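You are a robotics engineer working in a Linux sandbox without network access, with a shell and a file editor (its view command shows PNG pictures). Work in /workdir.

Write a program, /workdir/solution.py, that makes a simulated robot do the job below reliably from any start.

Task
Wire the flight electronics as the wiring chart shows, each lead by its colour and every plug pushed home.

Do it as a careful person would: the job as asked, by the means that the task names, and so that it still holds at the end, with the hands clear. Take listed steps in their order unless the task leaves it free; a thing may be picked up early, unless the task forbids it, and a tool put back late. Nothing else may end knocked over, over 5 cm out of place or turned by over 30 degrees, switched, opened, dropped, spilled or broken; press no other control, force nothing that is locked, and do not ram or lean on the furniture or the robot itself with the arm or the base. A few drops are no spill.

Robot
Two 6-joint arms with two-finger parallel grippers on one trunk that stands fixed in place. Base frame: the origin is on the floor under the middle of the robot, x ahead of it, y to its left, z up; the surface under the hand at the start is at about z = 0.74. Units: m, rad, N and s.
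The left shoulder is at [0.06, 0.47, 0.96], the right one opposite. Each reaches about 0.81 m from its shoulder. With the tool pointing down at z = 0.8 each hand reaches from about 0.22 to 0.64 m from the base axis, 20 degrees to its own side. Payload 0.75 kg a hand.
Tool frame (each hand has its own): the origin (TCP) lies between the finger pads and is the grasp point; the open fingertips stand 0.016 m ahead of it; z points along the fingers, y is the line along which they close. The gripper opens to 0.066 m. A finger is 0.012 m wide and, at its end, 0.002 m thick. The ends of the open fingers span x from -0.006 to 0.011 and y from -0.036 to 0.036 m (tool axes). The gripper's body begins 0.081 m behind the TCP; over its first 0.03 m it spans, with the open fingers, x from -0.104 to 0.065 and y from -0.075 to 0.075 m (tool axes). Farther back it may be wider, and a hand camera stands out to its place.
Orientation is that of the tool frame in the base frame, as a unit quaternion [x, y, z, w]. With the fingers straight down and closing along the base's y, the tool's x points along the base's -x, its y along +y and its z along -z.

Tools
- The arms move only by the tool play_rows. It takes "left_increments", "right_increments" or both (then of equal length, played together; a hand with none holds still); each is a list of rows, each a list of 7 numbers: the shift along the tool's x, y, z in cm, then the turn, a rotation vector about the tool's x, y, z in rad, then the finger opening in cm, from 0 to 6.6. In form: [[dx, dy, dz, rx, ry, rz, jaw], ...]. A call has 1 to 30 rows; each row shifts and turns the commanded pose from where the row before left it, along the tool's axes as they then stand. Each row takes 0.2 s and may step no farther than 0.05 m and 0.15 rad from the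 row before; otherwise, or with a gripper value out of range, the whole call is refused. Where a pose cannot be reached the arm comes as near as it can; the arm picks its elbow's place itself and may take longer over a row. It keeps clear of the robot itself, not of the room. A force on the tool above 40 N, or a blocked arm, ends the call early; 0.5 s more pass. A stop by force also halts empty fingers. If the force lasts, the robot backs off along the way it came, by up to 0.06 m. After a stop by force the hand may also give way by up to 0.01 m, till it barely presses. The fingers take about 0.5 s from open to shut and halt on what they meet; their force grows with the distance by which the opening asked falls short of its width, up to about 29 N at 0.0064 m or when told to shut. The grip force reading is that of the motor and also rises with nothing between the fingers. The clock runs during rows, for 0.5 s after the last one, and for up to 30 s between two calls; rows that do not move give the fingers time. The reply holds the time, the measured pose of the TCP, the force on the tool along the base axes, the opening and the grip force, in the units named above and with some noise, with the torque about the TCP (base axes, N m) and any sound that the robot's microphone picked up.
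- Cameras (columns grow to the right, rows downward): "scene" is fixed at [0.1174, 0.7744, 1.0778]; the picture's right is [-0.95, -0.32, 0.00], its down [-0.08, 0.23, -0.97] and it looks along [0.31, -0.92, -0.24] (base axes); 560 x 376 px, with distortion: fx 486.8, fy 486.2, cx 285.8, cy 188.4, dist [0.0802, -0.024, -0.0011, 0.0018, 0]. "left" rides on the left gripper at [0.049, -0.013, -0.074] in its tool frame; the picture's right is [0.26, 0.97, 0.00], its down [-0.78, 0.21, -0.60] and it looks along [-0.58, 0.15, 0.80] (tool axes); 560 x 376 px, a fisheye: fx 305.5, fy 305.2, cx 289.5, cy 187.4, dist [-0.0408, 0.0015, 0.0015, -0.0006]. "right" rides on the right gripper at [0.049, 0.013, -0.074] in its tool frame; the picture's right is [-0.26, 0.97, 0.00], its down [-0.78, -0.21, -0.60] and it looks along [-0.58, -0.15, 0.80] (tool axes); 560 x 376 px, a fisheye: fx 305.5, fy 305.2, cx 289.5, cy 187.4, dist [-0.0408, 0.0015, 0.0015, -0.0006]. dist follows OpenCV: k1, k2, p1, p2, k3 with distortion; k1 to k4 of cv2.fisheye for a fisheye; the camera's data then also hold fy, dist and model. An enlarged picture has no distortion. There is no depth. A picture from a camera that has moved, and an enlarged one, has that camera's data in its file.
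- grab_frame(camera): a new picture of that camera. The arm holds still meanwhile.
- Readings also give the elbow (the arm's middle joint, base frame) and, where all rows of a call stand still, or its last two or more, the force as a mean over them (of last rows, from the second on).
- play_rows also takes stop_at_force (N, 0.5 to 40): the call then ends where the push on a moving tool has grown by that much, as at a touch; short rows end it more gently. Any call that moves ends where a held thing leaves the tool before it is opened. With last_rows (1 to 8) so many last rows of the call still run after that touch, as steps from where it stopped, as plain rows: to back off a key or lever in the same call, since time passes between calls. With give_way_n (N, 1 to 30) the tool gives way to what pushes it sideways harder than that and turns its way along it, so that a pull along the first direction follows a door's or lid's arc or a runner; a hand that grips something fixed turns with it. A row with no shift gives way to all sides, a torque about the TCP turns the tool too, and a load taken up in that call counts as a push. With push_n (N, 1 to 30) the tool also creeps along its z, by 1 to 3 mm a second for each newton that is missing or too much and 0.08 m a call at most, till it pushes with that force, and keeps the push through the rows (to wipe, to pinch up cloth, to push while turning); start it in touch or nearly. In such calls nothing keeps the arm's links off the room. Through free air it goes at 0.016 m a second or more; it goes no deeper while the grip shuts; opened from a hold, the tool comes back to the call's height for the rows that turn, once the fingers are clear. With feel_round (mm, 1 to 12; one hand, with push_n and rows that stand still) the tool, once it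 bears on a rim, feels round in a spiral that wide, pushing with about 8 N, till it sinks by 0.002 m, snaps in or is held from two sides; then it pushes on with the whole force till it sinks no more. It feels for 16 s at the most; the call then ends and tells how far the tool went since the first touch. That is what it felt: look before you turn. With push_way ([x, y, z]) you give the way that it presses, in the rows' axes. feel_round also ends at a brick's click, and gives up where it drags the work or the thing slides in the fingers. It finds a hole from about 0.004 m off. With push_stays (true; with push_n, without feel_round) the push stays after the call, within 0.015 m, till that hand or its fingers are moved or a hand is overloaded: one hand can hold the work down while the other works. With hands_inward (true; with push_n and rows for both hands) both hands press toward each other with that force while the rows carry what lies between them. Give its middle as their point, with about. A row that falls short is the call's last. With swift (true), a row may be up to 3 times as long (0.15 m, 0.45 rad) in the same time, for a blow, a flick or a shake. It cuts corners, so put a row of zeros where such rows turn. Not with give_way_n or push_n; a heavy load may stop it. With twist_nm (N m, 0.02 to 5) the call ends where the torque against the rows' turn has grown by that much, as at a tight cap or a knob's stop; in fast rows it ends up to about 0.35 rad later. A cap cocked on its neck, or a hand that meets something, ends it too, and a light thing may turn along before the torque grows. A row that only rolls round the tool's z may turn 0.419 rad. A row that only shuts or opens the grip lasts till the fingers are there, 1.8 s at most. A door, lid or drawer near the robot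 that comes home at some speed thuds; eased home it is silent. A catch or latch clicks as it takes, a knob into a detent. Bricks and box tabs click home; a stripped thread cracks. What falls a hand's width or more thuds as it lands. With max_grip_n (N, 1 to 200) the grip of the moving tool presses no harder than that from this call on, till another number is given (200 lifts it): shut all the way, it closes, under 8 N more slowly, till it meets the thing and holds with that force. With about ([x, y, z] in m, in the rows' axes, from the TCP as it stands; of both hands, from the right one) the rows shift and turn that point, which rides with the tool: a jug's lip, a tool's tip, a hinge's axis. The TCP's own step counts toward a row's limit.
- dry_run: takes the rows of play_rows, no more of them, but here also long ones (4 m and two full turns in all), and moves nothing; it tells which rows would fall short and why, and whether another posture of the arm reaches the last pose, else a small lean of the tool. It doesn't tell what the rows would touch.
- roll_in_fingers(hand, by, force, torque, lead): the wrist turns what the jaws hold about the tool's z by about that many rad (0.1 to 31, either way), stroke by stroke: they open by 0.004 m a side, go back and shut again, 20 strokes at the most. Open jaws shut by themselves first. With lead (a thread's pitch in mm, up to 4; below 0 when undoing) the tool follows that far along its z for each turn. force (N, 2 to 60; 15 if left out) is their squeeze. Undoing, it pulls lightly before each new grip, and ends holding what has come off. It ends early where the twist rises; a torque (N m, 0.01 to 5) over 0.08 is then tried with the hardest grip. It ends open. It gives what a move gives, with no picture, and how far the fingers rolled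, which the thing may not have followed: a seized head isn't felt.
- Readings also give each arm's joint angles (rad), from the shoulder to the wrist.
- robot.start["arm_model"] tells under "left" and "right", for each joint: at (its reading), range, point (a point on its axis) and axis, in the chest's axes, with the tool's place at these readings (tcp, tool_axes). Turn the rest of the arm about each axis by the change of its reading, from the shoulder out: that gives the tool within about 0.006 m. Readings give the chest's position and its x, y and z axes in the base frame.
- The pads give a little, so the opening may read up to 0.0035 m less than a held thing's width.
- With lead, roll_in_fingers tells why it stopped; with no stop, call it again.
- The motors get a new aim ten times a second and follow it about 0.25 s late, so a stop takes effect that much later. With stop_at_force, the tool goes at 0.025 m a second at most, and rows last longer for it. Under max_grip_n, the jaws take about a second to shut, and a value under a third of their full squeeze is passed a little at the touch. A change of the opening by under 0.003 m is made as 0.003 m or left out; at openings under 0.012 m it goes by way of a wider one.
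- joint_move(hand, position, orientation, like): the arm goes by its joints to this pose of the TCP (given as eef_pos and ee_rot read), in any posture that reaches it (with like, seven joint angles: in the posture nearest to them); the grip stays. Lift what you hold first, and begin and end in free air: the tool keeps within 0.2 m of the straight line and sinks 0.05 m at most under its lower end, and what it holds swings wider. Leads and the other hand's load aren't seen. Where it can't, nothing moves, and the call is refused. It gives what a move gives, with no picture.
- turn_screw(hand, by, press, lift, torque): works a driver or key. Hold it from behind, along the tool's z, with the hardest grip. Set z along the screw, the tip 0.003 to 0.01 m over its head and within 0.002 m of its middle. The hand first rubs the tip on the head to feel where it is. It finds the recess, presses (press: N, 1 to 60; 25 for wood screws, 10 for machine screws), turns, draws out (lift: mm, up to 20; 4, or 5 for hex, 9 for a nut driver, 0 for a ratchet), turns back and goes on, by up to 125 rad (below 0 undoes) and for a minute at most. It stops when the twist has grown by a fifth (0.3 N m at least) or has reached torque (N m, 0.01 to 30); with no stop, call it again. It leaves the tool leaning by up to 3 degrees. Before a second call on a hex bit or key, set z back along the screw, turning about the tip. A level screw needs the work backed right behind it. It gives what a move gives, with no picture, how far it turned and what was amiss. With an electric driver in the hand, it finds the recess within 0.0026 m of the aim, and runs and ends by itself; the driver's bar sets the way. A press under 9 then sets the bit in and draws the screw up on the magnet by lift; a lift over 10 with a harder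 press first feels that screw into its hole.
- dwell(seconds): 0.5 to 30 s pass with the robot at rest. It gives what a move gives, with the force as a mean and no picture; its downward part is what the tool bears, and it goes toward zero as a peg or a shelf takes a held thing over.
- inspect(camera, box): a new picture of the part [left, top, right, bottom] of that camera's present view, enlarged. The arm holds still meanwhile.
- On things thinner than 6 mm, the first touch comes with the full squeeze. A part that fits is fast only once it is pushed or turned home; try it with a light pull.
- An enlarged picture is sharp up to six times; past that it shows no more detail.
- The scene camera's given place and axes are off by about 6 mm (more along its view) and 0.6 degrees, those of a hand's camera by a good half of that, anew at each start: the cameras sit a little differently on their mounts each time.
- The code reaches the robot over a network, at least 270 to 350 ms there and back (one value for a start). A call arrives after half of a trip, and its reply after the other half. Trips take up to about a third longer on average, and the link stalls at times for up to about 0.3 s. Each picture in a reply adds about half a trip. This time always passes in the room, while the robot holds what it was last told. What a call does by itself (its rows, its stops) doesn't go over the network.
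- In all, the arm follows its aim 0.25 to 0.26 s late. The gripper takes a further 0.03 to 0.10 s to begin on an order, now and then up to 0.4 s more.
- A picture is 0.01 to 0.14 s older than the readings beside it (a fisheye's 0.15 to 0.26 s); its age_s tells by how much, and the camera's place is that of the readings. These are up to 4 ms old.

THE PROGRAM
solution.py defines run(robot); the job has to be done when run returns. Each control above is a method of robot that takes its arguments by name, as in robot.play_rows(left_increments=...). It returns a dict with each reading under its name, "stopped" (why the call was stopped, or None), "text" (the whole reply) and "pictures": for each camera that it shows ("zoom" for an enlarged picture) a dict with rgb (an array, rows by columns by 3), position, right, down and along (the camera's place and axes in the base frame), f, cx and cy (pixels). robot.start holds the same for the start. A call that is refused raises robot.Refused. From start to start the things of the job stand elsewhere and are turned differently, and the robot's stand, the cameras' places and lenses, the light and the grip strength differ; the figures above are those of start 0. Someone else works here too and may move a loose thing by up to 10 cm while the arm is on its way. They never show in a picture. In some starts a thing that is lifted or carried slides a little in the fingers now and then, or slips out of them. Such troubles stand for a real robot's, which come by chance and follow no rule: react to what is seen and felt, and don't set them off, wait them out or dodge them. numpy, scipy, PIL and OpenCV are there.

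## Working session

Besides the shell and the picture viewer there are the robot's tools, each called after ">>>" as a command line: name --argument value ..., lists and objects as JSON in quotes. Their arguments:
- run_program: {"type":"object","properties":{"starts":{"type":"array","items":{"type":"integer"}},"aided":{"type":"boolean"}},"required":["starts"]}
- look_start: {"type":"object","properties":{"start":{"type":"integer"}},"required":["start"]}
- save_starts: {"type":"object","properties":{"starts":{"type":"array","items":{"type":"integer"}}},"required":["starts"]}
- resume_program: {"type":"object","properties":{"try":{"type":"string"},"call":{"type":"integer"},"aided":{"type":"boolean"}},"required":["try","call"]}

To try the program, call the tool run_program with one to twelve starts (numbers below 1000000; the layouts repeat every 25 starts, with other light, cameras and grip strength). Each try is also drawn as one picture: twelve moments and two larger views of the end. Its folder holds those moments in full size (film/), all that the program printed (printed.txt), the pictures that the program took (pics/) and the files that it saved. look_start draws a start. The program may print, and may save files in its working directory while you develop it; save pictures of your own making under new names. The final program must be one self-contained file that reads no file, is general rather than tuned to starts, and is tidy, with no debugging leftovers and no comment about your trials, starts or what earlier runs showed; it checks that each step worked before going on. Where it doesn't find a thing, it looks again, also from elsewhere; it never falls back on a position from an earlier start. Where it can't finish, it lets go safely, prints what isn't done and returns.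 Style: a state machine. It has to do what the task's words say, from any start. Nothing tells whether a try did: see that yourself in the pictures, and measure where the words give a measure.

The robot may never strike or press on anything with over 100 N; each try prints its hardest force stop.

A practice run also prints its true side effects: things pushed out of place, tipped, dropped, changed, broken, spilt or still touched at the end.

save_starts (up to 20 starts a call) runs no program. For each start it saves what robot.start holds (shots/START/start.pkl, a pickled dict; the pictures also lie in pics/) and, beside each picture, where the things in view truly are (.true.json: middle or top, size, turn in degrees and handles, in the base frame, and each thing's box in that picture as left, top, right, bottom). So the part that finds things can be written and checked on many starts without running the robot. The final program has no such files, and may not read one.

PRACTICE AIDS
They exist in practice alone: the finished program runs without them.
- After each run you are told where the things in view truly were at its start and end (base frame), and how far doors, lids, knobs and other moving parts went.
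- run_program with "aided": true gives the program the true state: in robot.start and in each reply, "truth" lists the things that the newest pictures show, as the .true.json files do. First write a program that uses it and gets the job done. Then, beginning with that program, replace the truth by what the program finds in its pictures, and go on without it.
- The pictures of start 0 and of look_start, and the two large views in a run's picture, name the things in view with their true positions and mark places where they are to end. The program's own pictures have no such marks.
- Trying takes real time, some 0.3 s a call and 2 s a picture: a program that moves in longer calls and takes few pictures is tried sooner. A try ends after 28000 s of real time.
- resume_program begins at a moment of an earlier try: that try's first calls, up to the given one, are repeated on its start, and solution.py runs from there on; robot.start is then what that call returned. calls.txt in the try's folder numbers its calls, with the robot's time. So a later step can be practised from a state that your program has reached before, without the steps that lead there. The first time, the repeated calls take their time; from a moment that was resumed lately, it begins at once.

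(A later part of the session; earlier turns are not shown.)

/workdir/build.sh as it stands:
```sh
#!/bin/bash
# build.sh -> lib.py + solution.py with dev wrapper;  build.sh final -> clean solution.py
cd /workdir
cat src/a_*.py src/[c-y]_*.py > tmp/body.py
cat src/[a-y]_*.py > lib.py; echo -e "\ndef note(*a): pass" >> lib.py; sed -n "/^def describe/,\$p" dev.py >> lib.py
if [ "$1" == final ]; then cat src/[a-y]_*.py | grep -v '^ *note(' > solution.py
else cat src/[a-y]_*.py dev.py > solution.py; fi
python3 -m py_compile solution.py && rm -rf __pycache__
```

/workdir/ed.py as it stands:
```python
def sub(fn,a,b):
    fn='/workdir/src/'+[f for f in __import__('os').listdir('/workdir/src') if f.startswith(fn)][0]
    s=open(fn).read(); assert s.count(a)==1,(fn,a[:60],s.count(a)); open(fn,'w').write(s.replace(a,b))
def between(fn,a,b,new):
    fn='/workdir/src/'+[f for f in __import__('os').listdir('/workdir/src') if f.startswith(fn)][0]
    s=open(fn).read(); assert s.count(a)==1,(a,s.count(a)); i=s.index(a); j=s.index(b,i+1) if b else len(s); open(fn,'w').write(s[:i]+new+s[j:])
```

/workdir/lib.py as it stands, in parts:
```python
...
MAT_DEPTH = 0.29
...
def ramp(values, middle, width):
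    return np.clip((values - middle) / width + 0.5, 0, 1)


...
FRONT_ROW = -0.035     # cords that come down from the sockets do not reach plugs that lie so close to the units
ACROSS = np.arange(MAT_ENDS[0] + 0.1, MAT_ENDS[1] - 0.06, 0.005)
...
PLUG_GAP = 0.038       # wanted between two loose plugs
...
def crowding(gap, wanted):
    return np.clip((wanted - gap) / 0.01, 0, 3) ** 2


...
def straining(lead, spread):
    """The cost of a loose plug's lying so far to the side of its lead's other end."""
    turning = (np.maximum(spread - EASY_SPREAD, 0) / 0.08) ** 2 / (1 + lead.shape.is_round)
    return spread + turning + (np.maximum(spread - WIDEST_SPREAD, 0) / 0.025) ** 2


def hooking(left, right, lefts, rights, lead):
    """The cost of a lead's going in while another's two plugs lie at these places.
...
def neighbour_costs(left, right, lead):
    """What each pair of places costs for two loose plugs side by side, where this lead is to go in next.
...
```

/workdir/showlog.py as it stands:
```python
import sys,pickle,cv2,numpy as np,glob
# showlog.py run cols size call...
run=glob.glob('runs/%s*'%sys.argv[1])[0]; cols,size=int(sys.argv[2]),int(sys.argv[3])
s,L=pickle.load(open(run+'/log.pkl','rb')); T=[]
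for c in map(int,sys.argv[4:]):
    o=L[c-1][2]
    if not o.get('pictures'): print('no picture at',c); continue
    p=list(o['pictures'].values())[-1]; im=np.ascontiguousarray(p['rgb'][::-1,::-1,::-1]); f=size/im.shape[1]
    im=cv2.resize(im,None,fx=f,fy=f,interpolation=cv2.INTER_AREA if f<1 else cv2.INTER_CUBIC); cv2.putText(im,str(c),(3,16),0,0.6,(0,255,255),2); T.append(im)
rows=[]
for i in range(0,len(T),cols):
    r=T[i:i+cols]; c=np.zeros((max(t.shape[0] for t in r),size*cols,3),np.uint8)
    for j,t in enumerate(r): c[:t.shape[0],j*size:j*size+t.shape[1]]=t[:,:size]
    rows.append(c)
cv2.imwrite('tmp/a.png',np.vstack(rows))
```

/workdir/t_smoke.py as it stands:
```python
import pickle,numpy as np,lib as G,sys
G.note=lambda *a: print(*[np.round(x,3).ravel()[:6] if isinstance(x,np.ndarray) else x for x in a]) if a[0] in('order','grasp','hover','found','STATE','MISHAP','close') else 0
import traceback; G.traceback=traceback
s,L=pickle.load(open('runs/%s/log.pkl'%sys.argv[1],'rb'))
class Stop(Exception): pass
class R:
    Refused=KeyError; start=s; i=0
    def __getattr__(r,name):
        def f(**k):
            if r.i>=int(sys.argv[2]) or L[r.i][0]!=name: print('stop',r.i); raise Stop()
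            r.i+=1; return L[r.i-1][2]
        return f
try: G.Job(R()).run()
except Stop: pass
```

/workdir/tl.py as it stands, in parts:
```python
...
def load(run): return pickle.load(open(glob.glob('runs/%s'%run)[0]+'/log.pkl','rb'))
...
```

```bash
cd /workdir && cat > tmp/e5.py <<'E'
from ed import *
between('h','def neighbour_costs','def make_room','''def neighbour_costs(left, right, lead):
    """What each pair of places costs for two loose plugs side by side, where this lead is to go in next.

    Next to another lead's plug that stays far back there is only the cord, and that follows a shift only in part.
    """
    lefts, rights = np.r_[left.y, ACROSS][:, None], np.r_[right.y, ACROSS]
    gaps, present, is_pair = lefts - rights, left.y - right.y, left.lead is right.lead
    for beside, plug in () if is_pair else ((gaps[0], left), (gaps[:, 0], right)):
        far_back = max(PLUG_GAP, present + 0.012) + 0.7 * (beside - present)
        beside += (far_back - beside) * ramp(FRONT_ROW - plug.x, 0.07, 0.08)
    costs = crowding(gaps, PLUG_GAP) + straining(left.lead, np.abs(gaps)) * is_pair
    costs[0, 0] = 0
    return costs + hooking(left, right, lefts, rights, lead)


''')
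E
PYTHONPATH=. python3 tmp/e5.py; ./build.sh; python3 t_bead.py; python3 t_smoke.py 026_start24 24 2>&1 | tail -8
```

```text
0 2.1s 5 y1:-55>-100 y0:1>-65 R0 R1 w1:-318>-335 w0:-263>-295 O0 O1 W1 W0 Y0 Y1 g0:139>190 B1 B0 G1 G0
1 2.0s 8 r1:-192>-190 o0:-347>-215 o1:-402>-475 w1:-215>-390 W0 W1 y1:-54>-100 y0:0>-65 R0 R1 O1 O0 Y0 Y1 b1:203>155 b0:262>195 G0 G1 B1 B0
2 1.9s 6 b1:214>155 b0:269>195 G1 G0 B1 B0 y1:-97>-100 y0:-43>-60 R0 R1 w1:-322>-340 w0:-266>-300 O0 O1 W1 W0 Y0 Y1
3 1.9s 6 y1:-35>-95 y0:21>-60 R0 R1 w1:-289>-340 w0:-238>-300 O0 O1 W1 W0 Y0 Y1 g1:77>65 g0:132>105 B1 B0 G1 G0
4 1.9s 6 b1:197>155 b0:252>195 G1 G0 y1:-42>-100 y0:13>-65 B1 B0 R0 R1 w1:-312>-385 w0:-256>-300 O0 O1 W0 W1 Y0 Y1
5 1.9s 5 b1:185>105 b0:240>195 G0 G1 B0 B1 y1:-109>-100 R0 R1 w1:-326>-335 w0:-270>-300 O0 O1 W1 W0 Y0 Y1
6 1.9s 6 y1:-46>-100 y0:9>-60 R0 R1 w1:-326>-340 w0:-274>-300 O0 O1 W1 W0 Y0 Y1 b1:225>155 b0:280>195 G1 G0 B1 B0
7 2.0s 5 g1:74>65 g0:130>105 B1 B0 G1 G0 r1:-174>-220 w1:-281>-340 w0:-233>-300 O0 O1 W1 W0 Y0 Y1 R0 R1
8 2.0s 7 y1:-43>-100 y0:7>-60 R0 R1 g1:83>65 g0:139>105 B1 B0 G1 G0 o0:-347>-370 w1:-305>-335 w0:-248>-300 O0 O1 W1 W0 Y0 Y1
9 2.0s 4 y1:-62>-100 y0:10>-65 R0 R1 O0 O1 W1 W0 Y0 Y1 b1:206>155 b0:260>195 G1 G0 B1 B0
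10 2.1s 5 y1:-67>-85 y0:-10>-55 R0 R1 w0:-293>-300 O0 O1 W1 W0 Y1 Y0 g0:77>105 g1:22>65 B1 B0 G1 G0
11 2.0s 6 y1:-70>-100 y0:-13>-65 R0 R1 w1:-292>-340 w0:-238>-300 O0 O1 W1 W0 Y0 Y1 b1:224>155 b0:275>195 G0 G1 B1 B0
12 1.9s 6 g0:104>105 g1:51>65 B1 B0 G1 G0 y1:-78>-100 y0:-26>-65 R0 R1 w0:-286>-300 w1:-340>-385 O0 O1 W1 W0 Y0 Y1
13 1.9s 5 g0:132>185 B1 B0 G1 G0 y1:-88>-95 y0:-35>-60 R0 R1 w1:-288>-385 w0:-234>-300 O0 O1 W0 W1 Y0 Y1
14 1.9s 5 y1:-50>-95 y0:7>-60 R0 R1 O0 O1 W1 W0 Y0 Y1 g0:136>110 b1:202>155 b0:255>195 G1 G0 B1 B0
15 1.9s 7 g0:83>105 g1:36>65 B1 B0 G1 G0 y1:-81>-100 y0:-24>-65 R0 R1 w0:-289>-300 w1:-345>-385 o1:-485>-465 O0 O1 W1 W0 Y0 Y1
16 1.9s 5 b1:222>155 b0:279>195 G1 G0 B1 B0 w1:-314>-340 w0:-267>-300 r1:-169>-150 O0 O1 W1 W0 Y0 Y1 R1 R0
17 1.8s 6 y1:-50>-100 y0:6>-60 R0 R1 w1:-323>-340 w0:-267>-300 O0 O1 W1 W0 Y0 Y1 b1:194>160 b0:248>195 G1 G0 B1 B0
18 1.9s 5 g1:38>60 B1 B0 G0 G1 y1:-100>-100 y0:-49>-65 R0 R1 w0:-291>-300 w1:-349>-350 O0 O1 W1 W0 Y0 Y1
19 1.9s 7 b1:228>155 b0:284>195 G1 G0 r0:-112>-130 y1:-56>-95 y0:-2>-60 R0 R1 B1 B0 w0:-283>-220 O0 w0:-223>-300 O1 W1 W0 Y1 Y0
20 1.8s 6 b1:178>160 b0:235>195 G1 G0 y1:-50>-95 y0:4>-60 B1 B0 R0 R1 w1:-323>-340 w0:-269>-300 O0 O1 W1 W0 Y0 Y1
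21 1.8s 6 g0:81>105 g1:27>65 B1 B0 G1 G0 y1:-87>-100 y0:-35>-60 R0 R1 w1:-322>-330 w0:-271>-295 O0 O1 W1 W0 Y0 Y1
22 2.0s 5 g0:131>105 g1:75>75 B0 B1 G1 G0 y0:-38>-60 R0 R1 w1:-326>-340 w0:-277>-300 O0 O1 W1 W0 Y1 Y0
23 1.9s 7 b1:188>155 b0:235>195 G1 G0 B1 B0 y0:-54>-60 y1:-107>-100 R0 R1 w0:-280>-220 w1:-336>-330 O0 w0:-219>-295 O1 W1 W0 Y0 Y1
24 1.9s 6 g1:82>65 g0:137>105 B1 B0 G1 G0 y0:-29>-55 y0:-48>-55 R0 R1 w1:-311>-340 w0:-257>-300 O0 O1 W1 W0 Y1 Y0
5.8
STATE survey
STATE choose
STATE search
STATE choose
STATE search
STATE choose
STATE search
stop 22
```

>>> run_program --starts '[44,35,36,47,26,30,32,40]'

```text
start 44: the program ran to its end; ended at 852 s after 494 calls; force stops 0; side effects: none; picture: runs/027_start44/film.png
truly, at the start (base frame, m): green lead middle [0.336, 0.043, 0.742]; green plug middle [0.461, 0.046, 0.745], turned -102.0 degrees; green plug middle [0.45, -0.009, 0.745], turned -102.0 degrees; blue lead middle [0.379, 0.198, 0.742]; blue plug middle [0.501, 0.217, 0.745], turned -94.0 degrees; blue plug middle [0.497, 0.162, 0.745], turned -94.0 degrees; red lead middle [0.391, -0.255, 0.742]; red plug middle [0.487, -0.178, 0.746], turned -64.0 degrees; red plug middle [0.511, -0.228, 0.746], turned -64.0 degrees; yellow lead middle [0.327, -0.13, 0.742]; yellow plug middle [0.435, -0.065, 0.746], turned -72.0 degrees; yellow plug middle [0.452, -0.118, 0.746], turned -72.0 degrees; orange lead middle [0.281, -0.401, 0.742]; orange plug middle [0.393, -0.349, 0.746], turned -78.0 degrees; orange plug middle [0.405, -0.403, 0.746], turned -78.0 degrees; white lead middle [0.367, -0.358, 0.743]
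truly, at the end (base frame, m): green lead middle [0.432, 0.073, 0.756]; green plug middle [0.548, 0.17, 0.772], turned -90.0 degrees; green plug middle [0.548, -0.002, 0.772], turned -90.0 degrees; blue lead middle [0.434, 0.044, 0.756]; blue plug middle [0.546, 0.08, 0.772], turned -90.0 degrees; blue plug middle [0.545, -0.044, 0.772], turned -90.0 degrees; red lead middle [0.429, -0.155, 0.754]; red plug middle [0.546, -0.086, 0.772], turned -90.0 degrees; red plug middle [0.545, -0.203, 0.773], turned -90.0 degrees; yellow lead middle [0.44, -0.245, 0.757]; yellow plug middle [0.547, -0.128, 0.773], turned -90.0 degrees; yellow plug middle [0.547, -0.365, 0.772], turned -90.0 degrees; orange lead middle [0.452, -0.342, 0.757]; orange plug middle [0.545, -0.247, 0.772], turned -89.0 degrees; orange plug middle [0.545, -0.322, 0.773], turned -90.0 degrees; white lead middle [0.441, -0.408, 0.755]

start 35: the program ran to its end; ended at 810 s after 497 calls; force stops 1, the hardest at 40 N; side effects: none; picture: runs/027_start35/film.png
truly, at the start (base frame, m): green lead middle [0.276, 0.086, 0.743]; green plug middle [0.399, 0.057, 0.745], turned -117.0 degrees; green plug middle [0.373, 0.007, 0.745], turned -117.0 degrees; blue lead middle [0.284, 0.143, 0.743]; blue plug middle [0.385, 0.211, 0.745], turned -72.0 degrees; blue plug middle [0.407, 0.159, 0.745], turned -67.0 degrees; red lead middle [0.271, -0.193, 0.742]; red plug middle [0.366, -0.114, 0.746], turned -63.0 degrees; red plug middle [0.391, -0.163, 0.746], turned -63.0 degrees; yellow lead middle [0.343, -0.049, 0.742]; yellow plug middle [0.466, -0.026, 0.746], turned -92.0 degrees; yellow plug middle [0.464, -0.082, 0.746], turned -92.0 degrees; orange lead middle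 [0.265, -0.371, 0.744]; orange plug middle [0.386, -0.41, 0.746], turned -122.0 degrees; orange plug middle [0.351, -0.457, 0.746], turned -119.0 degrees; white lead middle [0.328, -0.386, 0.743]
truly, at the end (base frame, m): green lead middle [0.382, 0.128, 0.755]; green plug middle [0.498, 0.22, 0.772], turned -90.0 degrees; green plug middle [0.498, 0.048, 0.772], turned -90.0 degrees; blue lead middle [0.378, 0.071, 0.757]; blue plug middle [0.495, 0.13, 0.772], turned -89.0 degrees; blue plug middle [0.495, 0.006, 0.772], turned -90.0 degrees; red lead middle [0.382, -0.113, 0.756]; red plug middle [0.495, -0.036, 0.773], turned -90.0 degrees; red plug middle [0.496, -0.153, 0.773], turned -90.0 degrees; yellow lead middle [0.393, -0.18, 0.759]; yellow plug middle [0.497, -0.078, 0.772], turned -90.0 degrees; orange lead middle [0.405, -0.296, 0.759]; orange plug middle [0.495, -0.198, 0.772], turned -88.0 degrees; white lead middle [0.388, -0.362, 0.755]; white plug middle [0.495, -0.445, 0.773], turned -91.0 degrees; metal pry tool middle [0.498, 0.61, 0.781], turned -90.0 degrees

start 36: the program ran to its end; ended at 779 s after 474 calls; force stops 0; side effects: none; picture: runs/027_start36/film.png
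truly, at the start (base frame, m): green lead middle [0.381, 0.078, 0.742]; green plug middle [0.512, 0.074, 0.745], turned -100.0 degrees; green plug middle [0.488, 0.027, 0.745], turned -107.0 degrees; blue lead middle [0.391, 0.287, 0.742]; blue plug middle [0.511, 0.258, 0.745], turned -117.0 degrees; blue plug middle [0.486, 0.208, 0.745], turned -117.0 degrees; red lead middle [0.306, -0.173, 0.742]; red plug middle [0.429, -0.158, 0.746], turned -96.0 degrees; red plug middle [0.423, -0.214, 0.746], turned -96.0 degrees; yellow lead middle [0.378, -0.009, 0.742]; yellow plug middle [0.499, -0.029, 0.746], turned -106.0 degrees; yellow plug middle [0.483, -0.082, 0.746], turned -115.0 degrees; orange lead middle [0.324, -0.423, 0.742]; orange plug middle [0.445, -0.397, 0.746], turned -91.0 degrees; orange plug middle [0.444, -0.453, 0.746], turned -91.0 degrees; white lead middle [0.286, -0.301, 0.742]
truly, at the end (base frame, m): green lead middle [0.433, 0.118, 0.757]; green plug middle [0.548, 0.22, 0.772], turned -90.0 degrees; green plug middle [0.548, 0.048, 0.772], turned -90.0 degrees; blue lead middle [0.43, 0.086, 0.755]; blue plug middle [0.545, 0.13, 0.772], turned -90.0 degrees; blue plug middle [0.545, 0.006, 0.772], turned -90.0 degrees; red lead middle [0.428, -0.104, 0.755]; red plug middle [0.545, -0.037, 0.773], turned -89.0 degrees; red plug middle [0.545, -0.153, 0.772], turned -89.0 degrees; yellow lead middle [0.439, -0.196, 0.758]; yellow plug middle [0.547, -0.078, 0.772], turned -90.0 degrees; yellow plug middle [0.547, -0.315, 0.773], turned -90.0 degrees; orange lead middle [0.427, -0.226, 0.755]; orange plug middle [0.545, -0.272, 0.773], turned -90.0 degrees; white lead middle [0.427, -0.41, 0.757]; white plug middle [0.545, -0.358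, 0.773], turned -90.0 degrees

start 47: the program ran to its end; ended at 721 s after 446 calls; force stops 0; side effects: none; picture: runs/027_start47/film.png
truly, at the start (base frame, m): green lead middle [0.366, 0.078, 0.743]; green plug middle [0.489, 0.114, 0.745], turned -93.0 degrees; green plug middle [0.486, 0.059, 0.745], turned -93.0 degrees; blue lead middle [0.276, 0.07, 0.742]; blue plug middle [0.386, 0.126, 0.745], turned -76.0 degrees; blue plug middle [0.4, 0.072, 0.745], turned -76.0 degrees; red lead middle [0.367, -0.174, 0.745]; red plug middle [0.485, -0.177, 0.746], turned -101.0 degrees; red plug middle [0.482, -0.227, 0.746], turned -106.0 degrees; yellow lead middle [0.385, -0.102, 0.742]; yellow plug middle [0.503, -0.053, 0.746], turned -79.0 degrees; yellow plug middle [0.508, -0.108, 0.746], turned -83.0 degrees; orange lead middle [0.362, -0.404, 0.742]; orange plug middle [0.484, -0.421, 0.746], turned -111.0 degrees; orange plug middle [0.465, -0.473, 0.746], turned -111.0 degrees; white lead middle [0.394, -0.245, 0.742]
truly, at the end (base frame, m): green lead middle [0.433, 0.124, 0.754]; green plug middle [0.548, 0.22, 0.772], turned -90.0 degrees; green plug middle [0.548, 0.048, 0.772], turned -90.0 degrees; blue lead middle [0.428, 0.072, 0.756]; blue plug middle [0.545, 0.13, 0.772], turned -90.0 degrees; blue plug middle [0.546, 0.006, 0.772], turned -90.0 degrees; red lead middle [0.429, -0.106, 0.754]; red plug middle [0.546, -0.036, 0.772], turned -89.0 degrees; red plug middle [0.546, -0.153, 0.772], turned -89.0 degrees; yellow lead middle [0.439, -0.194, 0.757]; yellow plug middle [0.547, -0.079, 0.772], turned -90.0 degrees; yellow plug middle [0.547, -0.315, 0.772], turned -90.0 degrees; orange lead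 middle [0.427, -0.226, 0.754]; orange plug middle [0.546, -0.197, 0.772], turned -89.0 degrees; orange plug middle [0.545, -0.272, 0.773], turned -90.0 degrees; white lead middle [0.427, -0.41, 0.756]

start 26: the program ran to its end; ended at 931 s after 544 calls; force stops 1, the hardest at 40 N; side effects: none; picture: runs/027_start26/film.png
truly, at the start (base frame, m): green lead middle [0.329, 0.026, 0.743]; green plug middle [0.454, 0.081, 0.745], turned -76.0 degrees; green plug middle [0.441, 0.023, 0.746], turned -69.0 degrees; blue lead middle [0.386, 0.228, 0.742]; blue plug middle [0.508, 0.244, 0.745], turned -96.0 degrees; blue plug middle [0.503, 0.188, 0.745], turned -96.0 degrees; red lead middle [0.381, -0.145, 0.743]; red plug middle [0.503, -0.153, 0.746], turned -108.0 degrees; red plug middle [0.486, -0.206, 0.746], turned -108.0 degrees; yellow lead middle [0.392, -0.042, 0.743]; yellow plug middle [0.512, -0.013, 0.746], turned -86.0 degrees; yellow plug middle [0.517, -0.067, 0.746], turned -91.0 degrees; orange lead middle [0.346, -0.382, 0.742]; orange plug middle [0.467, -0.36, 0.746], turned -93.0 degrees; orange plug middle [0.465, -0.416, 0.746], turned -93.0 degrees; white lead middle [0.283, -0.205, 0.742]
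truly, at the end (base frame, m): green lead middle [0.469, 0.082, 0.76]; green plug middle [0.548, 0.22, 0.772], turned -90.0 degrees; green plug middle [0.548, 0.048, 0.772], turned -90.0 degrees; blue lead middle [0.429, 0.066, 0.752]; blue plug middle [0.545, 0.13, 0.772], turned -90.0 degrees; blue plug middle [0.545, 0.006, 0.772], turned -90.0 degrees; red lead middle [0.462, -0.153, 0.759]; red plug middle [0.546, -0.036, 0.772], turned -90.0 degrees; red plug middle [0.546, -0.153, 0.772], turned -90.0 degrees; yellow lead middle [0.486, -0.143, 0.763]; yellow plug middle [0.547, -0.078, 0.772], turned -90.0 degrees; yellow plug middle [0.547, -0.314, 0.772], turned -94.0 degrees; orange lead middle [0.428, -0.24, 0.75]; orange plug middle [0.545, -0.197, 0.772], turned -90.0 degrees; orange plug middle [0.546, -0.272, 0.772], turned -90.0 degrees; white lead middle [0.47, -0.33, 0.763]

start 30: the program ran to its end; ended at 817 s after 488 calls; force stops 2, the hardest at 40 N; side effects: none; picture: runs/027_start30/film.png
truly, at the start (base frame, m): green lead middle [0.269, 0.072, 0.742]; green plug middle [0.394, 0.07, 0.745], turned -104.0 degrees; green plug middle [0.381, 0.015, 0.745], turned -104.0 degrees; blue lead middle [0.289, 0.179, 0.742]; blue plug middle [0.404, 0.224, 0.745], turned -82.0 degrees; blue plug middle [0.412, 0.169, 0.745], turned -82.0 degrees; red lead middle [0.275, -0.168, 0.742]; red plug middle [0.397, -0.147, 0.746], turned -93.0 degrees; red plug middle [0.394, -0.203, 0.746], turned -93.0 degrees; yellow lead middle [0.337, -0.107, 0.742]; yellow plug middle [0.445, -0.071, 0.746], turned -68.0 degrees; yellow plug middle [0.466, -0.123, 0.746], turned -68.0 degrees; orange lead middle [0.342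, -0.454, 0.742]; orange plug middle [0.446, -0.387, 0.746], turned -70.0 degrees; orange plug middle [0.465, -0.439, 0.746], turned -70.0 degrees; white lead middle [0.299, -0.335, 0.742]
truly, at the end (base frame, m): green lead middle [0.382, 0.139, 0.755]; green plug middle [0.498, 0.22, 0.772], turned -90.0 degrees; green plug middle [0.498, 0.048, 0.772], turned -91.0 degrees; blue lead middle [0.378, 0.063, 0.755]; blue plug middle [0.495, 0.13, 0.772], turned -90.0 degrees; blue plug middle [0.495, 0.006, 0.772], turned -90.0 degrees; red lead middle [0.378, -0.095, 0.754]; red plug middle [0.496, -0.036, 0.772], turned -90.0 degrees; red plug middle [0.496, -0.153, 0.771], turned -90.0 degrees; yellow lead middle [0.391, -0.187, 0.759]; yellow plug middle [0.497, -0.078, 0.772], turned -90.0 degrees; yellow plug middle [0.497, -0.315, 0.773], turned -90.0 degrees; orange lead middle [0.377, -0.224, 0.755]; orange plug middle [0.495, -0.197, 0.773], turned -90.0 degrees; white lead middle [0.377, -0.409, 0.758]; white plug middle [0.495, -0.445, 0.773], turned -90.0 degrees

start 32: the program ran to its end; ended at 1242 s after 764 calls; force stops 0; side effects: none; picture: runs/027_start32/film.png
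truly, at the start (base frame, m): green lead middle [0.354, 0.087, 0.742]; green plug middle [0.477, 0.114, 0.745], turned -90.0 degrees; green plug middle [0.477, 0.058, 0.745], turned -90.0 degrees; blue lead middle [0.351, 0.255, 0.742]; blue plug middle [0.471, 0.226, 0.745], turned -117.0 degrees; blue plug middle [0.445, 0.176, 0.745], turned -117.0 degrees; red lead middle [0.304, -0.188, 0.744]; red plug middle [0.413, -0.127, 0.746], turned -73.0 degrees; red plug middle [0.427, -0.185, 0.746], turned -75.0 degrees; yellow lead middle [0.392, -0.109, 0.742]; yellow plug middle [0.514, -0.082, 0.746], turned -91.0 degrees; yellow plug middle [0.514, -0.138, 0.746], turned -90.0 degrees; orange lead middle [0.328, -0.459, 0.742]; orange plug middle [0.405, -0.362, 0.746], turned -51.0 degrees; orange plug middle [0.439, -0.406, 0.746], turned -51.0 degrees; white lead middle [0.272, -0.206, 0.744]
truly, at the end (base frame, m): green lead middle [0.431, 0.132, 0.757]; green plug middle [0.547, 0.22, 0.772], turned -90.0 degrees; green plug middle [0.548, 0.048, 0.772], turned -90.0 degrees; blue lead middle [0.429, 0.083, 0.756]; blue plug middle [0.545, 0.13, 0.772], turned -90.0 degrees; blue plug middle [0.545, 0.006, 0.772], turned -90.0 degrees; red lead middle [0.458, -0.154, 0.76]; red plug middle [0.546, -0.036, 0.772], turned -89.0 degrees; red plug middle [0.541, -0.155, 0.772], turned -85.0 degrees; yellow lead middle [0.442, -0.188, 0.756]; yellow plug middle [0.547, -0.078, 0.772], turned -90.0 degrees; yellow plug middle [0.547, -0.315, 0.772], turned -90.0 degrees; orange lead middle [0.44, -0.262, 0.754]; orange plug middle [0.546, -0.197, 0.772], turned -90.0 degrees; orange plug middle [0.545, -0.272, 0.772], turned -89.0 degrees; white lead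 middle [0.468, -0.332, 0.756]
Not done: the red lead is not home in POWER MODULE 5 V.

start 40: the program ran to its end; ended at 870 s after 525 calls; force stops 1, the hardest at 40 N; side effects: none; picture: runs/027_start40/film.png
truly, at the start (base frame, m): green lead middle [0.383, 0.022, 0.742]; green plug middle [0.509, 0.017, 0.745], turned -105.0 degrees; green plug middle [0.494, -0.037, 0.745], turned -105.0 degrees; blue lead middle [0.344, 0.147, 0.742]; blue plug middle [0.465, 0.171, 0.745], turned -92.0 degrees; blue plug middle [0.463, 0.115, 0.745], turned -92.0 degrees; red lead middle [0.371, -0.289, 0.742]; red plug middle [0.453, -0.197, 0.746], turned -55.0 degrees; red plug middle [0.486, -0.242, 0.746], turned -55.0 degrees; yellow lead middle [0.337, -0.084, 0.742]; yellow plug middle [0.462, -0.09, 0.746], turned -106.0 degrees; yellow plug middle [0.447, -0.144, 0.746], turned -106.0 degrees; orange lead middle [0.399, -0.536, 0.742]; orange plug middle [0.515, -0.493, 0.746], turned -83.0 degrees; orange plug middle [0.522, -0.548, 0.746], turned -83.0 degrees; white lead middle [0.349, -0.406, 0.742]
truly, at the end (base frame, m): green lead middle [0.431, 0.082, 0.756]; green plug middle [0.548, 0.17, 0.772], turned -90.0 degrees; green plug middle [0.548, -0.002, 0.772], turned -90.0 degrees; blue lead middle [0.43, 0.034, 0.755]; blue plug middle [0.545, 0.08, 0.772], turned -90.0 degrees; blue plug middle [0.545, -0.044, 0.772], turned -91.0 degrees; red lead middle [0.428, -0.151, 0.756]; red plug middle [0.546, -0.086, 0.772], turned -90.0 degrees; red plug middle [0.545, -0.203, 0.773], turned -91.0 degrees; yellow lead middle [0.439, -0.245, 0.759]; yellow plug middle [0.547, -0.128, 0.772], turned -90.0 degrees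; yellow plug middle [0.547, -0.365, 0.773], turned -90.0 degrees; orange lead middle [0.427, -0.276, 0.755]; orange plug middle [0.545, -0.247, 0.773], turned -90.0 degrees; orange plug middle [0.545, -0.322, 0.773], turned -89.0 degrees; white lead middle [0.427, -0.443, 0.757]
```

```bash
cd /workdir; python3 sm.py '027_start*' odd | cut -c1-260; for s in 26 32; do grep "=====" runs/027_start$s/trace.txt | awk '{printf "%s:%s%s ",$1,substr($3,1,1),($NF=="(aside)"?"~":"")substr($4,1,1)substr($6,1,2)}'; echo; done
```

```text
##### runs/027_start26
 sea1
83 white VR VIDEO: |G85 r15/18 s15.8 w17.6 p- p P15:3.7 <snap> P17:7.6 gap(-0.4,9.6)
174 red PM 5 V: |G176 r15/21 s19.4 |G178 r20/18 s19.4c w10.8 p P17:4.6 <snap> P19:8.1 gap(-0.5,9.4)
204 orange PM 12 V: |G206 r15/18 s15.4c w10.8 p P13:4.2 <snap> P15:7.6 gap(-0.7,9.3)
230 orange VR POWER: |G232 r15/18 s13.4c |G234 r15/15 s5.9c w10.4 p P19:6.2 <snap> P21:8.3 gap(0.1,9.9)
261 yellow FC LINK: |G263 r20/18 s5.9c w15.8 p P23:7.4 <snap> P25:11.1 gap(0.2,9.9)
379 green FC RANGE: |G381 r35/9 s3.9Rc w9.7
403 green FC RANGE: |G405 l20/18 s6.4 w9.7 p P21:9.0 <F40> gap(4.5,9.8)
436 green FC RANGE (retake): gap(4.1,10.0) w9.7 P19:10.8 <snap> P21:13.2 gap(-0.8,9.7)
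##### runs/027_start30
 sea3
131 blue PU DATA: |G133 l15/18 s16.9 <F40> MISHAP(are from after the stop); the commanded pose is now the measured one /) recover
378 yellow FC LINK: |G380 r15/18 s16.9 w15.9 p P23:10.2 <F40,snap> gap(-0.3,9.8)
##### runs/027_start32
 sea1
384 red FC POWER: |G386 r15/62 s4.0Rc w1.7
423 red PM 5 V: |G425 r15/62 s5.5R |G427 r15/62 s-6.5Rc w2.0 <reach> MISHAP(/     raise Halted("out of reach") / <run_path>.Halted: out of reach /) recover
438 red PM 5 V:
440 red PM 5 V: |G442 r15/50 s5.5R |G444 r45/37 s-0.0R |G446 r15/62 s-6.5Rc w3.4 <reach> MISHAP(/     raise Halted("out of reach") / <run_path>.Halted: out of reach /) recover
456 red PM 5 V:
458 red PM 5 V: |G460 r15/50 s-0.0R |G462 r45/37 s-0.0R |G464 r15/50 s-5.0Rc w1.4
474 red PM 5 V: |G476 r15/18 s19.4 w10.5 p P27:4.3 gap(3.8,7.4)
508 red PM 5 V (retake): gap(3.4,7.3) w10.5 P31:4.4 gap(4.3,8.2)
532 red PM 5 V (retake): gap(3.4,7.4) w10.5 P31:4.3 gap(4.3,8.2)
556 red PM 5 V (retake): gap(3.8,7.8) w10.5 P31:4.7 gap(4.2,8.3)
580 red PM 5 V (retake): gap(3.6,7.9) w10.5 P31:4.5 gap(4.5,8.2)
604 red PM 5 V (retake): gap(3.6,7.5) w10.2 P31:4.9 gap(4.6,8.0)
628 red PM 5 V (retake): gap(3.8,8.3) w10.2 P31:4.5 gap(4.6,8.2)
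652 red PM 5 V (retake): gap(3.6,8.1) w10.2 P31:4.6 gap(4.7,8.1) rev1 gap(PM5V 4.6,8.5) gap(4.5,8.4) rev1 gap(PM1V 2.3,9.6) gap(2.4,9.4) rev10
705 orange PM 12 V (retake): gap(2.4,8.1) gap(2.6,9.2) gap(2.4,9.7) w10.5 P31:9.0 gap(-0.7,9.4) rev2 gap(PM5V 4.6,8.5) gap(4.3,8.6) rev10 finish
##### runs/027_start35
 sea1
30 orange PM 12 V: |G32 r15/15 s0.9c w10.7 p P25:11.0 <F40> gap(3.8,9.8)
62 orange PM 12 V (retake): gap(4.2,9.8) w10.7 P19:5.2 <snap> P21:9.0 gap(-0.1,9.9)
137 white VR VIDEO: |G139 r40/21 s15.8c |G141 r5/62 s23.5Rc w1.2
151 white VR VIDEO: |G153 r15/18 s8.3c w18.0 p P17:4.4 <snap> P19:8.4 gap(-0.4,9.6)
397 green FC RANGE: |G399 l20/18 s19.9 w9.3 p P21:9.7 gap(3.6,10.0)
426 green FC RANGE (retake): gap(3.3,9.8) w9.6 P17:9.1 <snap> P19:12.9 gap(-0.6,9.8)
444 green RF DATA: |G446 l15/18 s19.9 w9.6 p P13:8.4 <snap> P15:11.8 gap(-0.8,9.8) rev2 gap(PUD 1.0,9.9) rev10 finish
##### runs/027_start36

236 yellow FC LINK: |G238 r20/18 s16.9 w16.1 p P15:7.5 <snap> P17:9.9 gap(1.0,9.8)
265 yellow VR LINK: |G267 r15/18 s16.9 w16.1 p P17:1.5- p P21:7.7 <snap> P23:11.4 gap(-0.1,9.9)
417 blue PU DATA: |G419 l15/18 s16.9 w16.1 p P19:4.2 <snap> P21:7.0 gap(0.3,9.4) rev5 gap(FCL 0.9,9.8) rev7 finish
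##### runs/027_start40
 sea1
112 green FC RANGE: |G114 l35/18 s19.9 w9.6 p P21:9.3 <F40> gap(4.0,10.0)
143 green FC RANGE (retake): gap(4.0,9.9) w9.6 P15:9.1 <snap> P17:12.3 gap(-0.5,9.8) sea1
452 yellow VR LINK: |G454 r15/18 s16.9 w16.0 p P17:1.2- p P25:9.2 <snap> P27:11.7 gap(-0.5,9.8) rev12 finish
##### runs/027_start44
 sea1
143 blue PU DATA: |G146 l20/18 s16.9 w16.0 p P17:1.9- p P17:5.0 <snap> P19:7.7 gap(-0.8,8.8)
295 orange PM 12 V: |G297 r15/15 s-1.1c w10.7 p P17:5.0 <snap> P19:7.8 gap(-0.6,9.7)
378 white VR VIDEO: |G380 r15/18 s5.3c w17.8 p P15:4.3 <snap> P17:8.1 gap(-0.4,9.8)
436 yellow FC LINK: |G438 r15/15 s4.9c w16.0 p P21:7.9 <snap> P23:11.6 gap(-0.2,9.8) rev4 gap(FCR 0.9,9.7) rev8 finish
##### runs/027_start47
 sea2
391 yellow FC LINK: |G393 r20/18 s4.9c w16.0 p P15:6.3 <snap> P17:10.7 gap(0.4,9.9) rev12 finish
19:r~P5 33:o~P12 44:o~VPO 55:wSVI 83:wVVI 117:y~VLI 130:y~FLI 144:rFPO 174:rP5 204:oP12 230:oVPO 261:yFLI 292:yVLI 323:b~FGP 337:b~PDA 348:gRDA 379:gFRA 391:gFRA 403:gFRA 436:gFRA 455:bFGP 486:bPDA 
19:g~FRA 30:g~RDA 41:bFGP 70:bPDA 100:gFRA 127:gRDA 154:o~VPO 166:o~P12 177:wSVI 204:wVVI 233:o~P12 244:r~P5 256:oVPO 285:oP12 297:oP12 326:yFLI 355:yVLI 384:rFPO 396:rFPO 423:rP5 438:rP5 440:rP5 456:rP5 458:rP5 474:rP5 508:rP5 532:rP5 556:rP5 580:rP5 604:rP5 628:rP5 652:rP5 705:oP12 
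```

View /workdir/runs/027_start32/film.png

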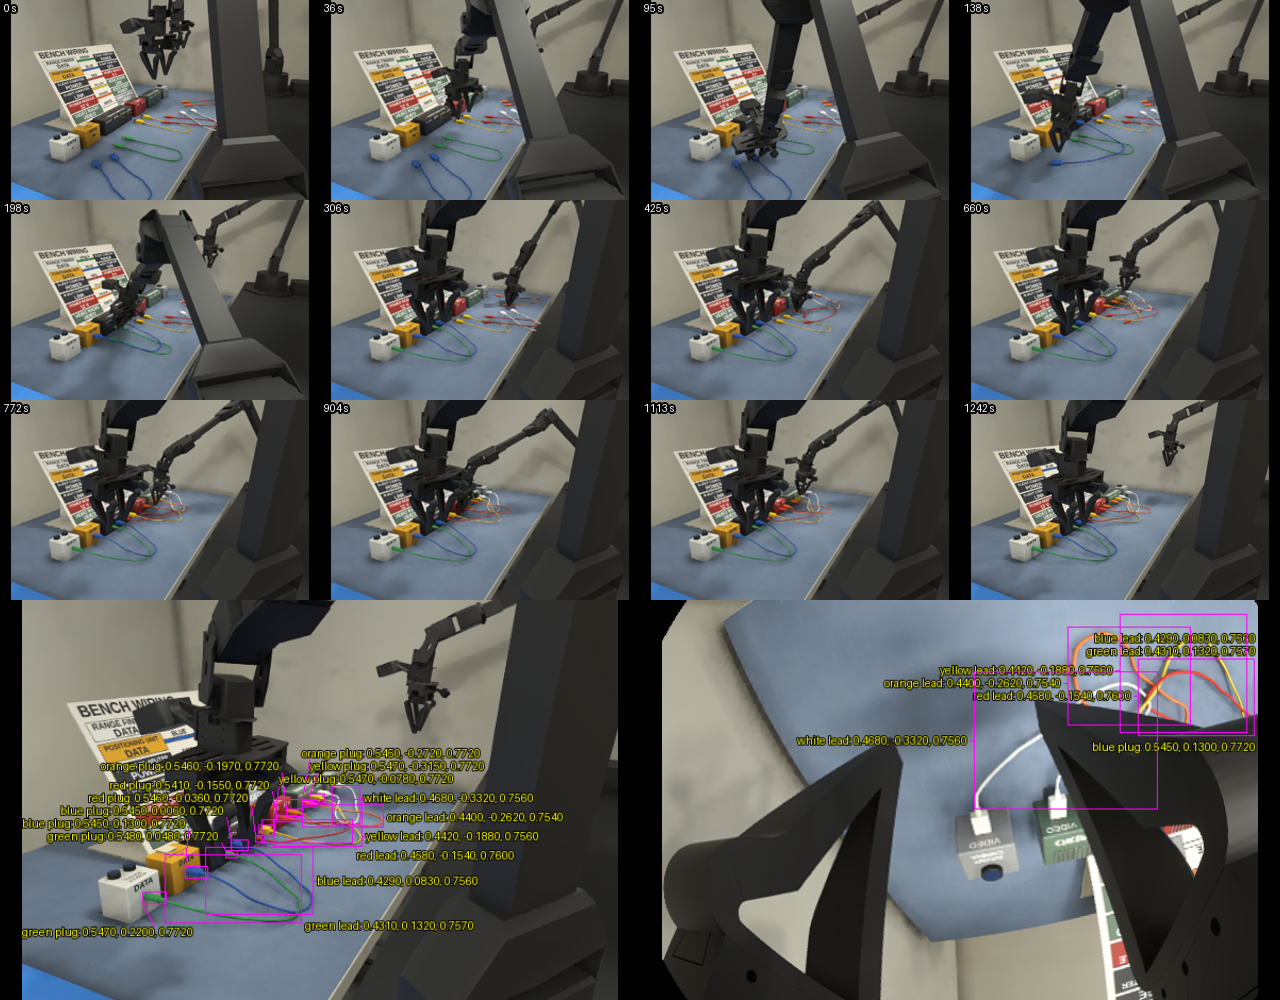

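```bash
cd /workdir && grep -E " order | lying " runs/027_start32/trace.txt | awk '$1>=18 && $1<480' | sed "s/'//g; s/green.*blue[^]]*], //" | cut -c1-200 | head -50
```

```text
19 lying {red: [(-147, -114, 20), (-132, -173, 10)], yellow: [(-42, -68, 0), (-48, -124, 0)], orange: [(-156, -347, 40), (-121, -392, 40)], white: [(-170, -232, -30), (-204, -279, 150)]}
19 order g0@105 g1@65 B1B0, G1G0,r1@-220 w0@-300 w1@-340 O0O1, W1W0, Y0Y1, R0R1
21 lying {red: [(-147, -114, 20), (-132, -173, 10)], yellow: [(-42, -68, 0), (-48, -124, 0)], orange: [(-156, -347, 40), (-121, -392, 40)], white: [(-170, -232, -30), (-204, -279, 150)]}
30 order g0@105 B1B0, G1G0,r1@-220 w0@-300 w1@-340 O0O1, W1W0, Y0Y1, R0R1
32 lying {red: [(-147, -114, 20), (-132, -173, 10)], yellow: [(-42, -68, 0), (-48, -124, 0)], orange: [(-156, -347, 40), (-121, -392, 40)], white: [(-170, -232, -30), (-204, -279, 150)]}
41 order  B1B0, G1G0,r1@-220 w0@-300 w1@-340 O0O1, W1W0, Y0Y1, R0R1
43 lying {red: [(-147, -114, 20), (-132, -173, 10)], yellow: [(-42, -68, 0), (-48, -124, 0)], orange: [(-156, -347, 40), (-121, -392, 40)], white: [(-170, -232, -30), (-204, -279, 150)]}
70 order  B0, G1G0,r1@-220 w0@-300 w1@-340 O0O1, W1W0, Y0Y1, R0R1
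72 lying {red: [(-147, -114, 20), (-132, -173, 10)], yellow: [(-42, -68, 0), (-48, -124, 0)], orange: [(-156, -347, 40), (-121, -392, 40)], white: [(-170, -232, -30), (-204, -279, 150)]}
100 order  G1G0,r1@-220 w0@-300 w1@-340 O0O1, W1W0, Y0Y1, R0R1
102 lying {green: [(-47, 104, 0), (-51, 66, 0)], red: [(-147, -114, 20), (-132, -173, 10)], yellow: [(-54, -67, 0), (-50, -123, 0)], orange: [(-156, -347, 40), (-121, -392, 40)], white: [(-170, -232, 
127 order  G0,o0@-300 o1@-475 W1W0,r1@-150 o0@-215 O1O0, Y0Y1, R0R1
129 lying {green: [(-47, 104, 0)], red: [(-147, -114, 20), (-132, -173, 10)], yellow: [(-48, -67, 0), (-50, -121, 0)], orange: [(-156, -347, 40), (-121, -392, 40)], white: [(-170, -232, -30), (-204, -
154 order o0@-300 o1@-475 W1W0,r1@-150 o0@-215 O1O0, Y0Y1, R0R1
157 lying {red: [(-147, -114, 20), (-134, -168, 20)], yellow: [(-48, -67, 0), (-50, -121, 0)], orange: [(-155, -347, 40), (-121, -392, 40)], white: [(-172, -231, 140), (-204, -279, 150)]}
166 order o0@-300 W1W0,r1@-150 o0@-215 O1O0, Y0Y1, R0R1
168 lying {red: [(-147, -114, 20), (-134, -168, 20)], yellow: [(-48, -67, 0), (-50, -121, 0)], orange: [(-157, -348, 40), (-50, -475, 0)], white: [(-170, -232, -30), (-203, -281, 150)]}
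177 order  W1W0,r1@-150 o0@-215 O1O0, Y0Y1, R0R1
179 lying {red: [(-147, -114, 20), (-134, -168, 20)], yellow: [(-48, -67, 0), (-50, -121, 0)], orange: [(-49, -304, 0), (-50, -475, 0)], white: [(-168, -234, -30), (-202, -283, -30)]}
204 order  W0,r1@-150 o0@-215 O1O0, Y0Y1, R0R1
206 lying {red: [(-147, -114, 20), (-134, -169, 20)], yellow: [(-48, -67, 0), (-40, -124, 10)], orange: [(-50, -303, 0), (-50, -475, 0)], white: [(-166, -235, -30)]}
233 order r1@-150 o0@-215 O1O0, Y0Y1, R0R1
235 lying {red: [(-147, -114, 20), (-134, -169, 20)], yellow: [(-48, -67, 0), (-56, -124, 0)], orange: [(-51, -303, 10), (-60, -475, -10)]}
244 order r1@-150 O1O0, Y0Y1, R0R1
246 lying {red: [(-147, -111, 40), (-112, -167, 110)], yellow: [(-48, -67, 0), (-45, -123, 0)], orange: [(-42, -214, 40), (-60, -475, -10)]}
256 order  O1O0, Y0Y1, R0R1
258 lying {red: [(-147, -111, 40), (-50, -150, 0)], yellow: [(-48, -67, 0), (-45, -123, 0)], orange: [(-42, -214, 40), (-54, -477, -10)]}
285 order  O0, Y0Y1, R0R1
287 lying {red: [(-147, -111, 40), (-50, -152, 20)], yellow: [(-52, -67, 0), (-45, -123, 0)], orange: [(-40, -214, 40)]}
297 order  O0, Y0Y1, R0R1
299 lying {red: [(-147, -111, 40), (-46, -150, 30)], yellow: [(-52, -67, 0), (-45, -123, 0)], orange: [(-51, -195, 10)]}
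326 order  Y0Y1, R0R1
328 lying {red: [(-147, -111, 40), (-46, -150, 30)], yellow: [(-45, -69, 0), (-46, -123, 0)]}
355 order  Y1, R0R1
357 lying {red: [(-147, -111, 40), (-47, -149, 30)], yellow: [(-45, -122, 0)]}
384 order  R0R1
386 lying {red: [(-148, -113, 70), (-47, -148, 30)]}
396 order  R0R1
398 lying {red: [(-176, -105, 30), (-48, -151, 30)]}
423 order  R1
425 lying {red: [(-42, -153, 50)]}
438 order  R1
440 lying {red: [(-26, -157, 10)]}
440 order  R1
442 lying {red: [(-27, -157, 10)]}
456 order  R1
458 lying {red: [(-24, -158, 10)]}
458 order  R1
460 lying {red: [(-24, -158, 10)]}
474 order  R1
```

```bash
cd /workdir && python3 showlog.py 027_start32 3 420 156 179 206 235 246 258 299 357 386 425 476 505
```

```text
no picture at 156
no picture at 505
```

View /workdir/tmp/a.png

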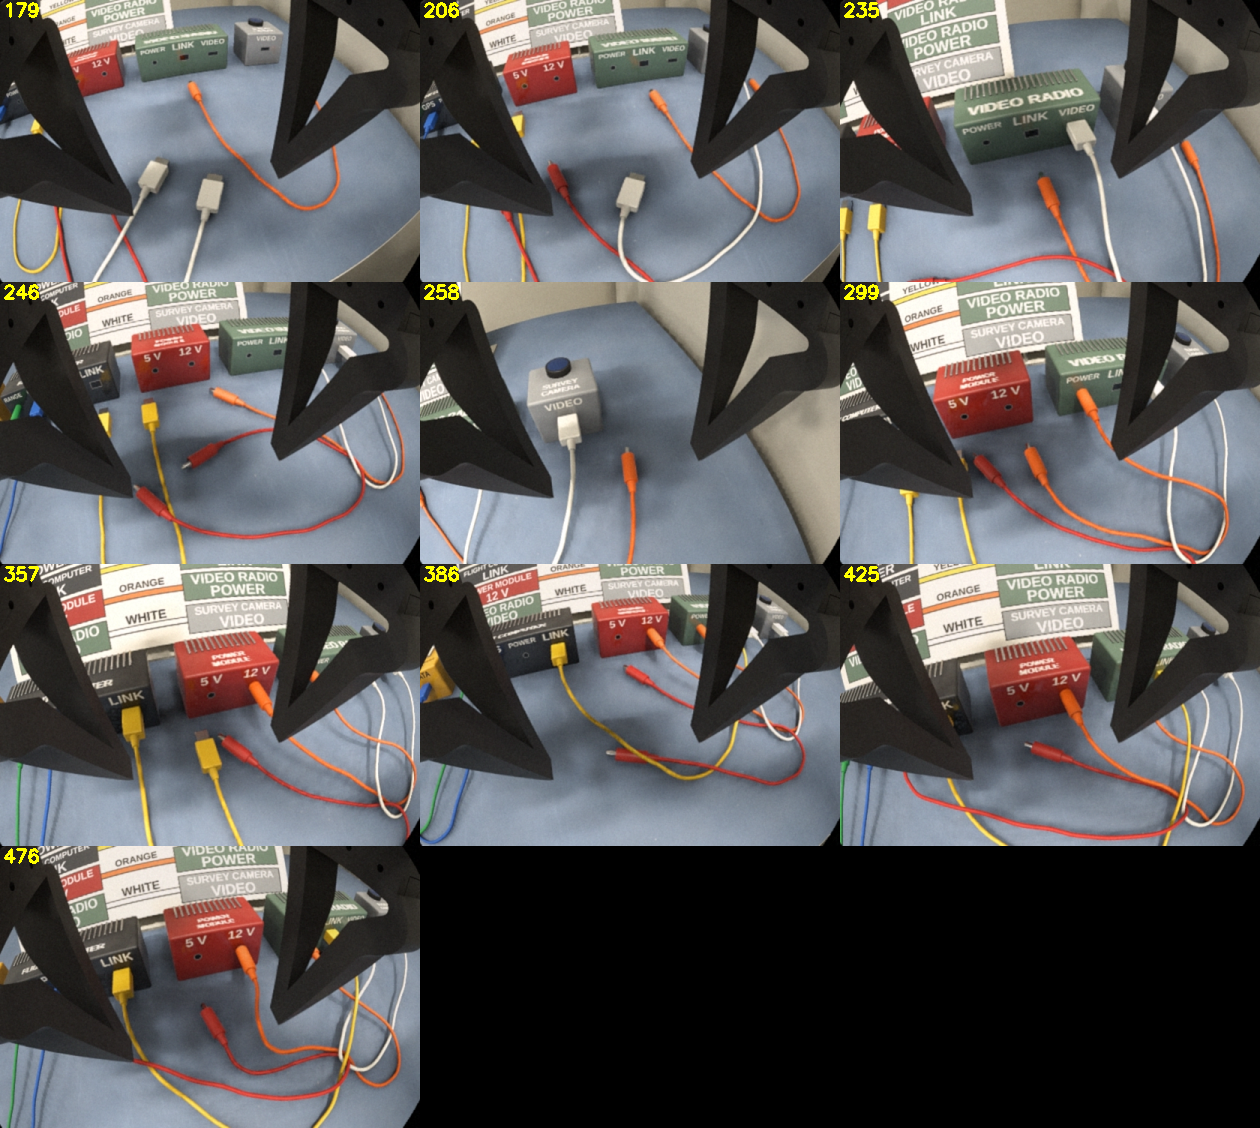

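```bash
cd /workdir && ls runs/027_start32/film | head -30; python3 - <<'E'
import pickle,cv2,numpy as np
s,L=pickle.load(open('runs/027_start32/log.pkl','rb'))
T=[]
def up(p,box,f):
    im=np.ascontiguousarray(p['rgb'][::-1,::-1,::-1])[box[1]:box[3],box[0]:box[2]]; return cv2.resize(im,(620,400),interpolation=cv2.INTER_CUBIC)
g=lambda c:list(L[c-1][2]['pictures'].values())[-1]
T=[up(s['pictures']['right'],(150,140,460,340),0),up(g(206),(200,200,480,376),0),up(g(246),(330,140,560,300),0),up(g(476),(330,200,560,360),0)]
cv2.imwrite('tmp/a.png',np.vstack([np.hstack(T[:2]),np.hstack(T[2:])]))
E
```

```text
00_0s.png
01_36s.png
02_95s.png
03_138s.png
04_198s.png
05_306s.png
06_425s.png
07_660s.png
08_772s.png
09_904s.png
10_1113s.png
11_1242s.png
```

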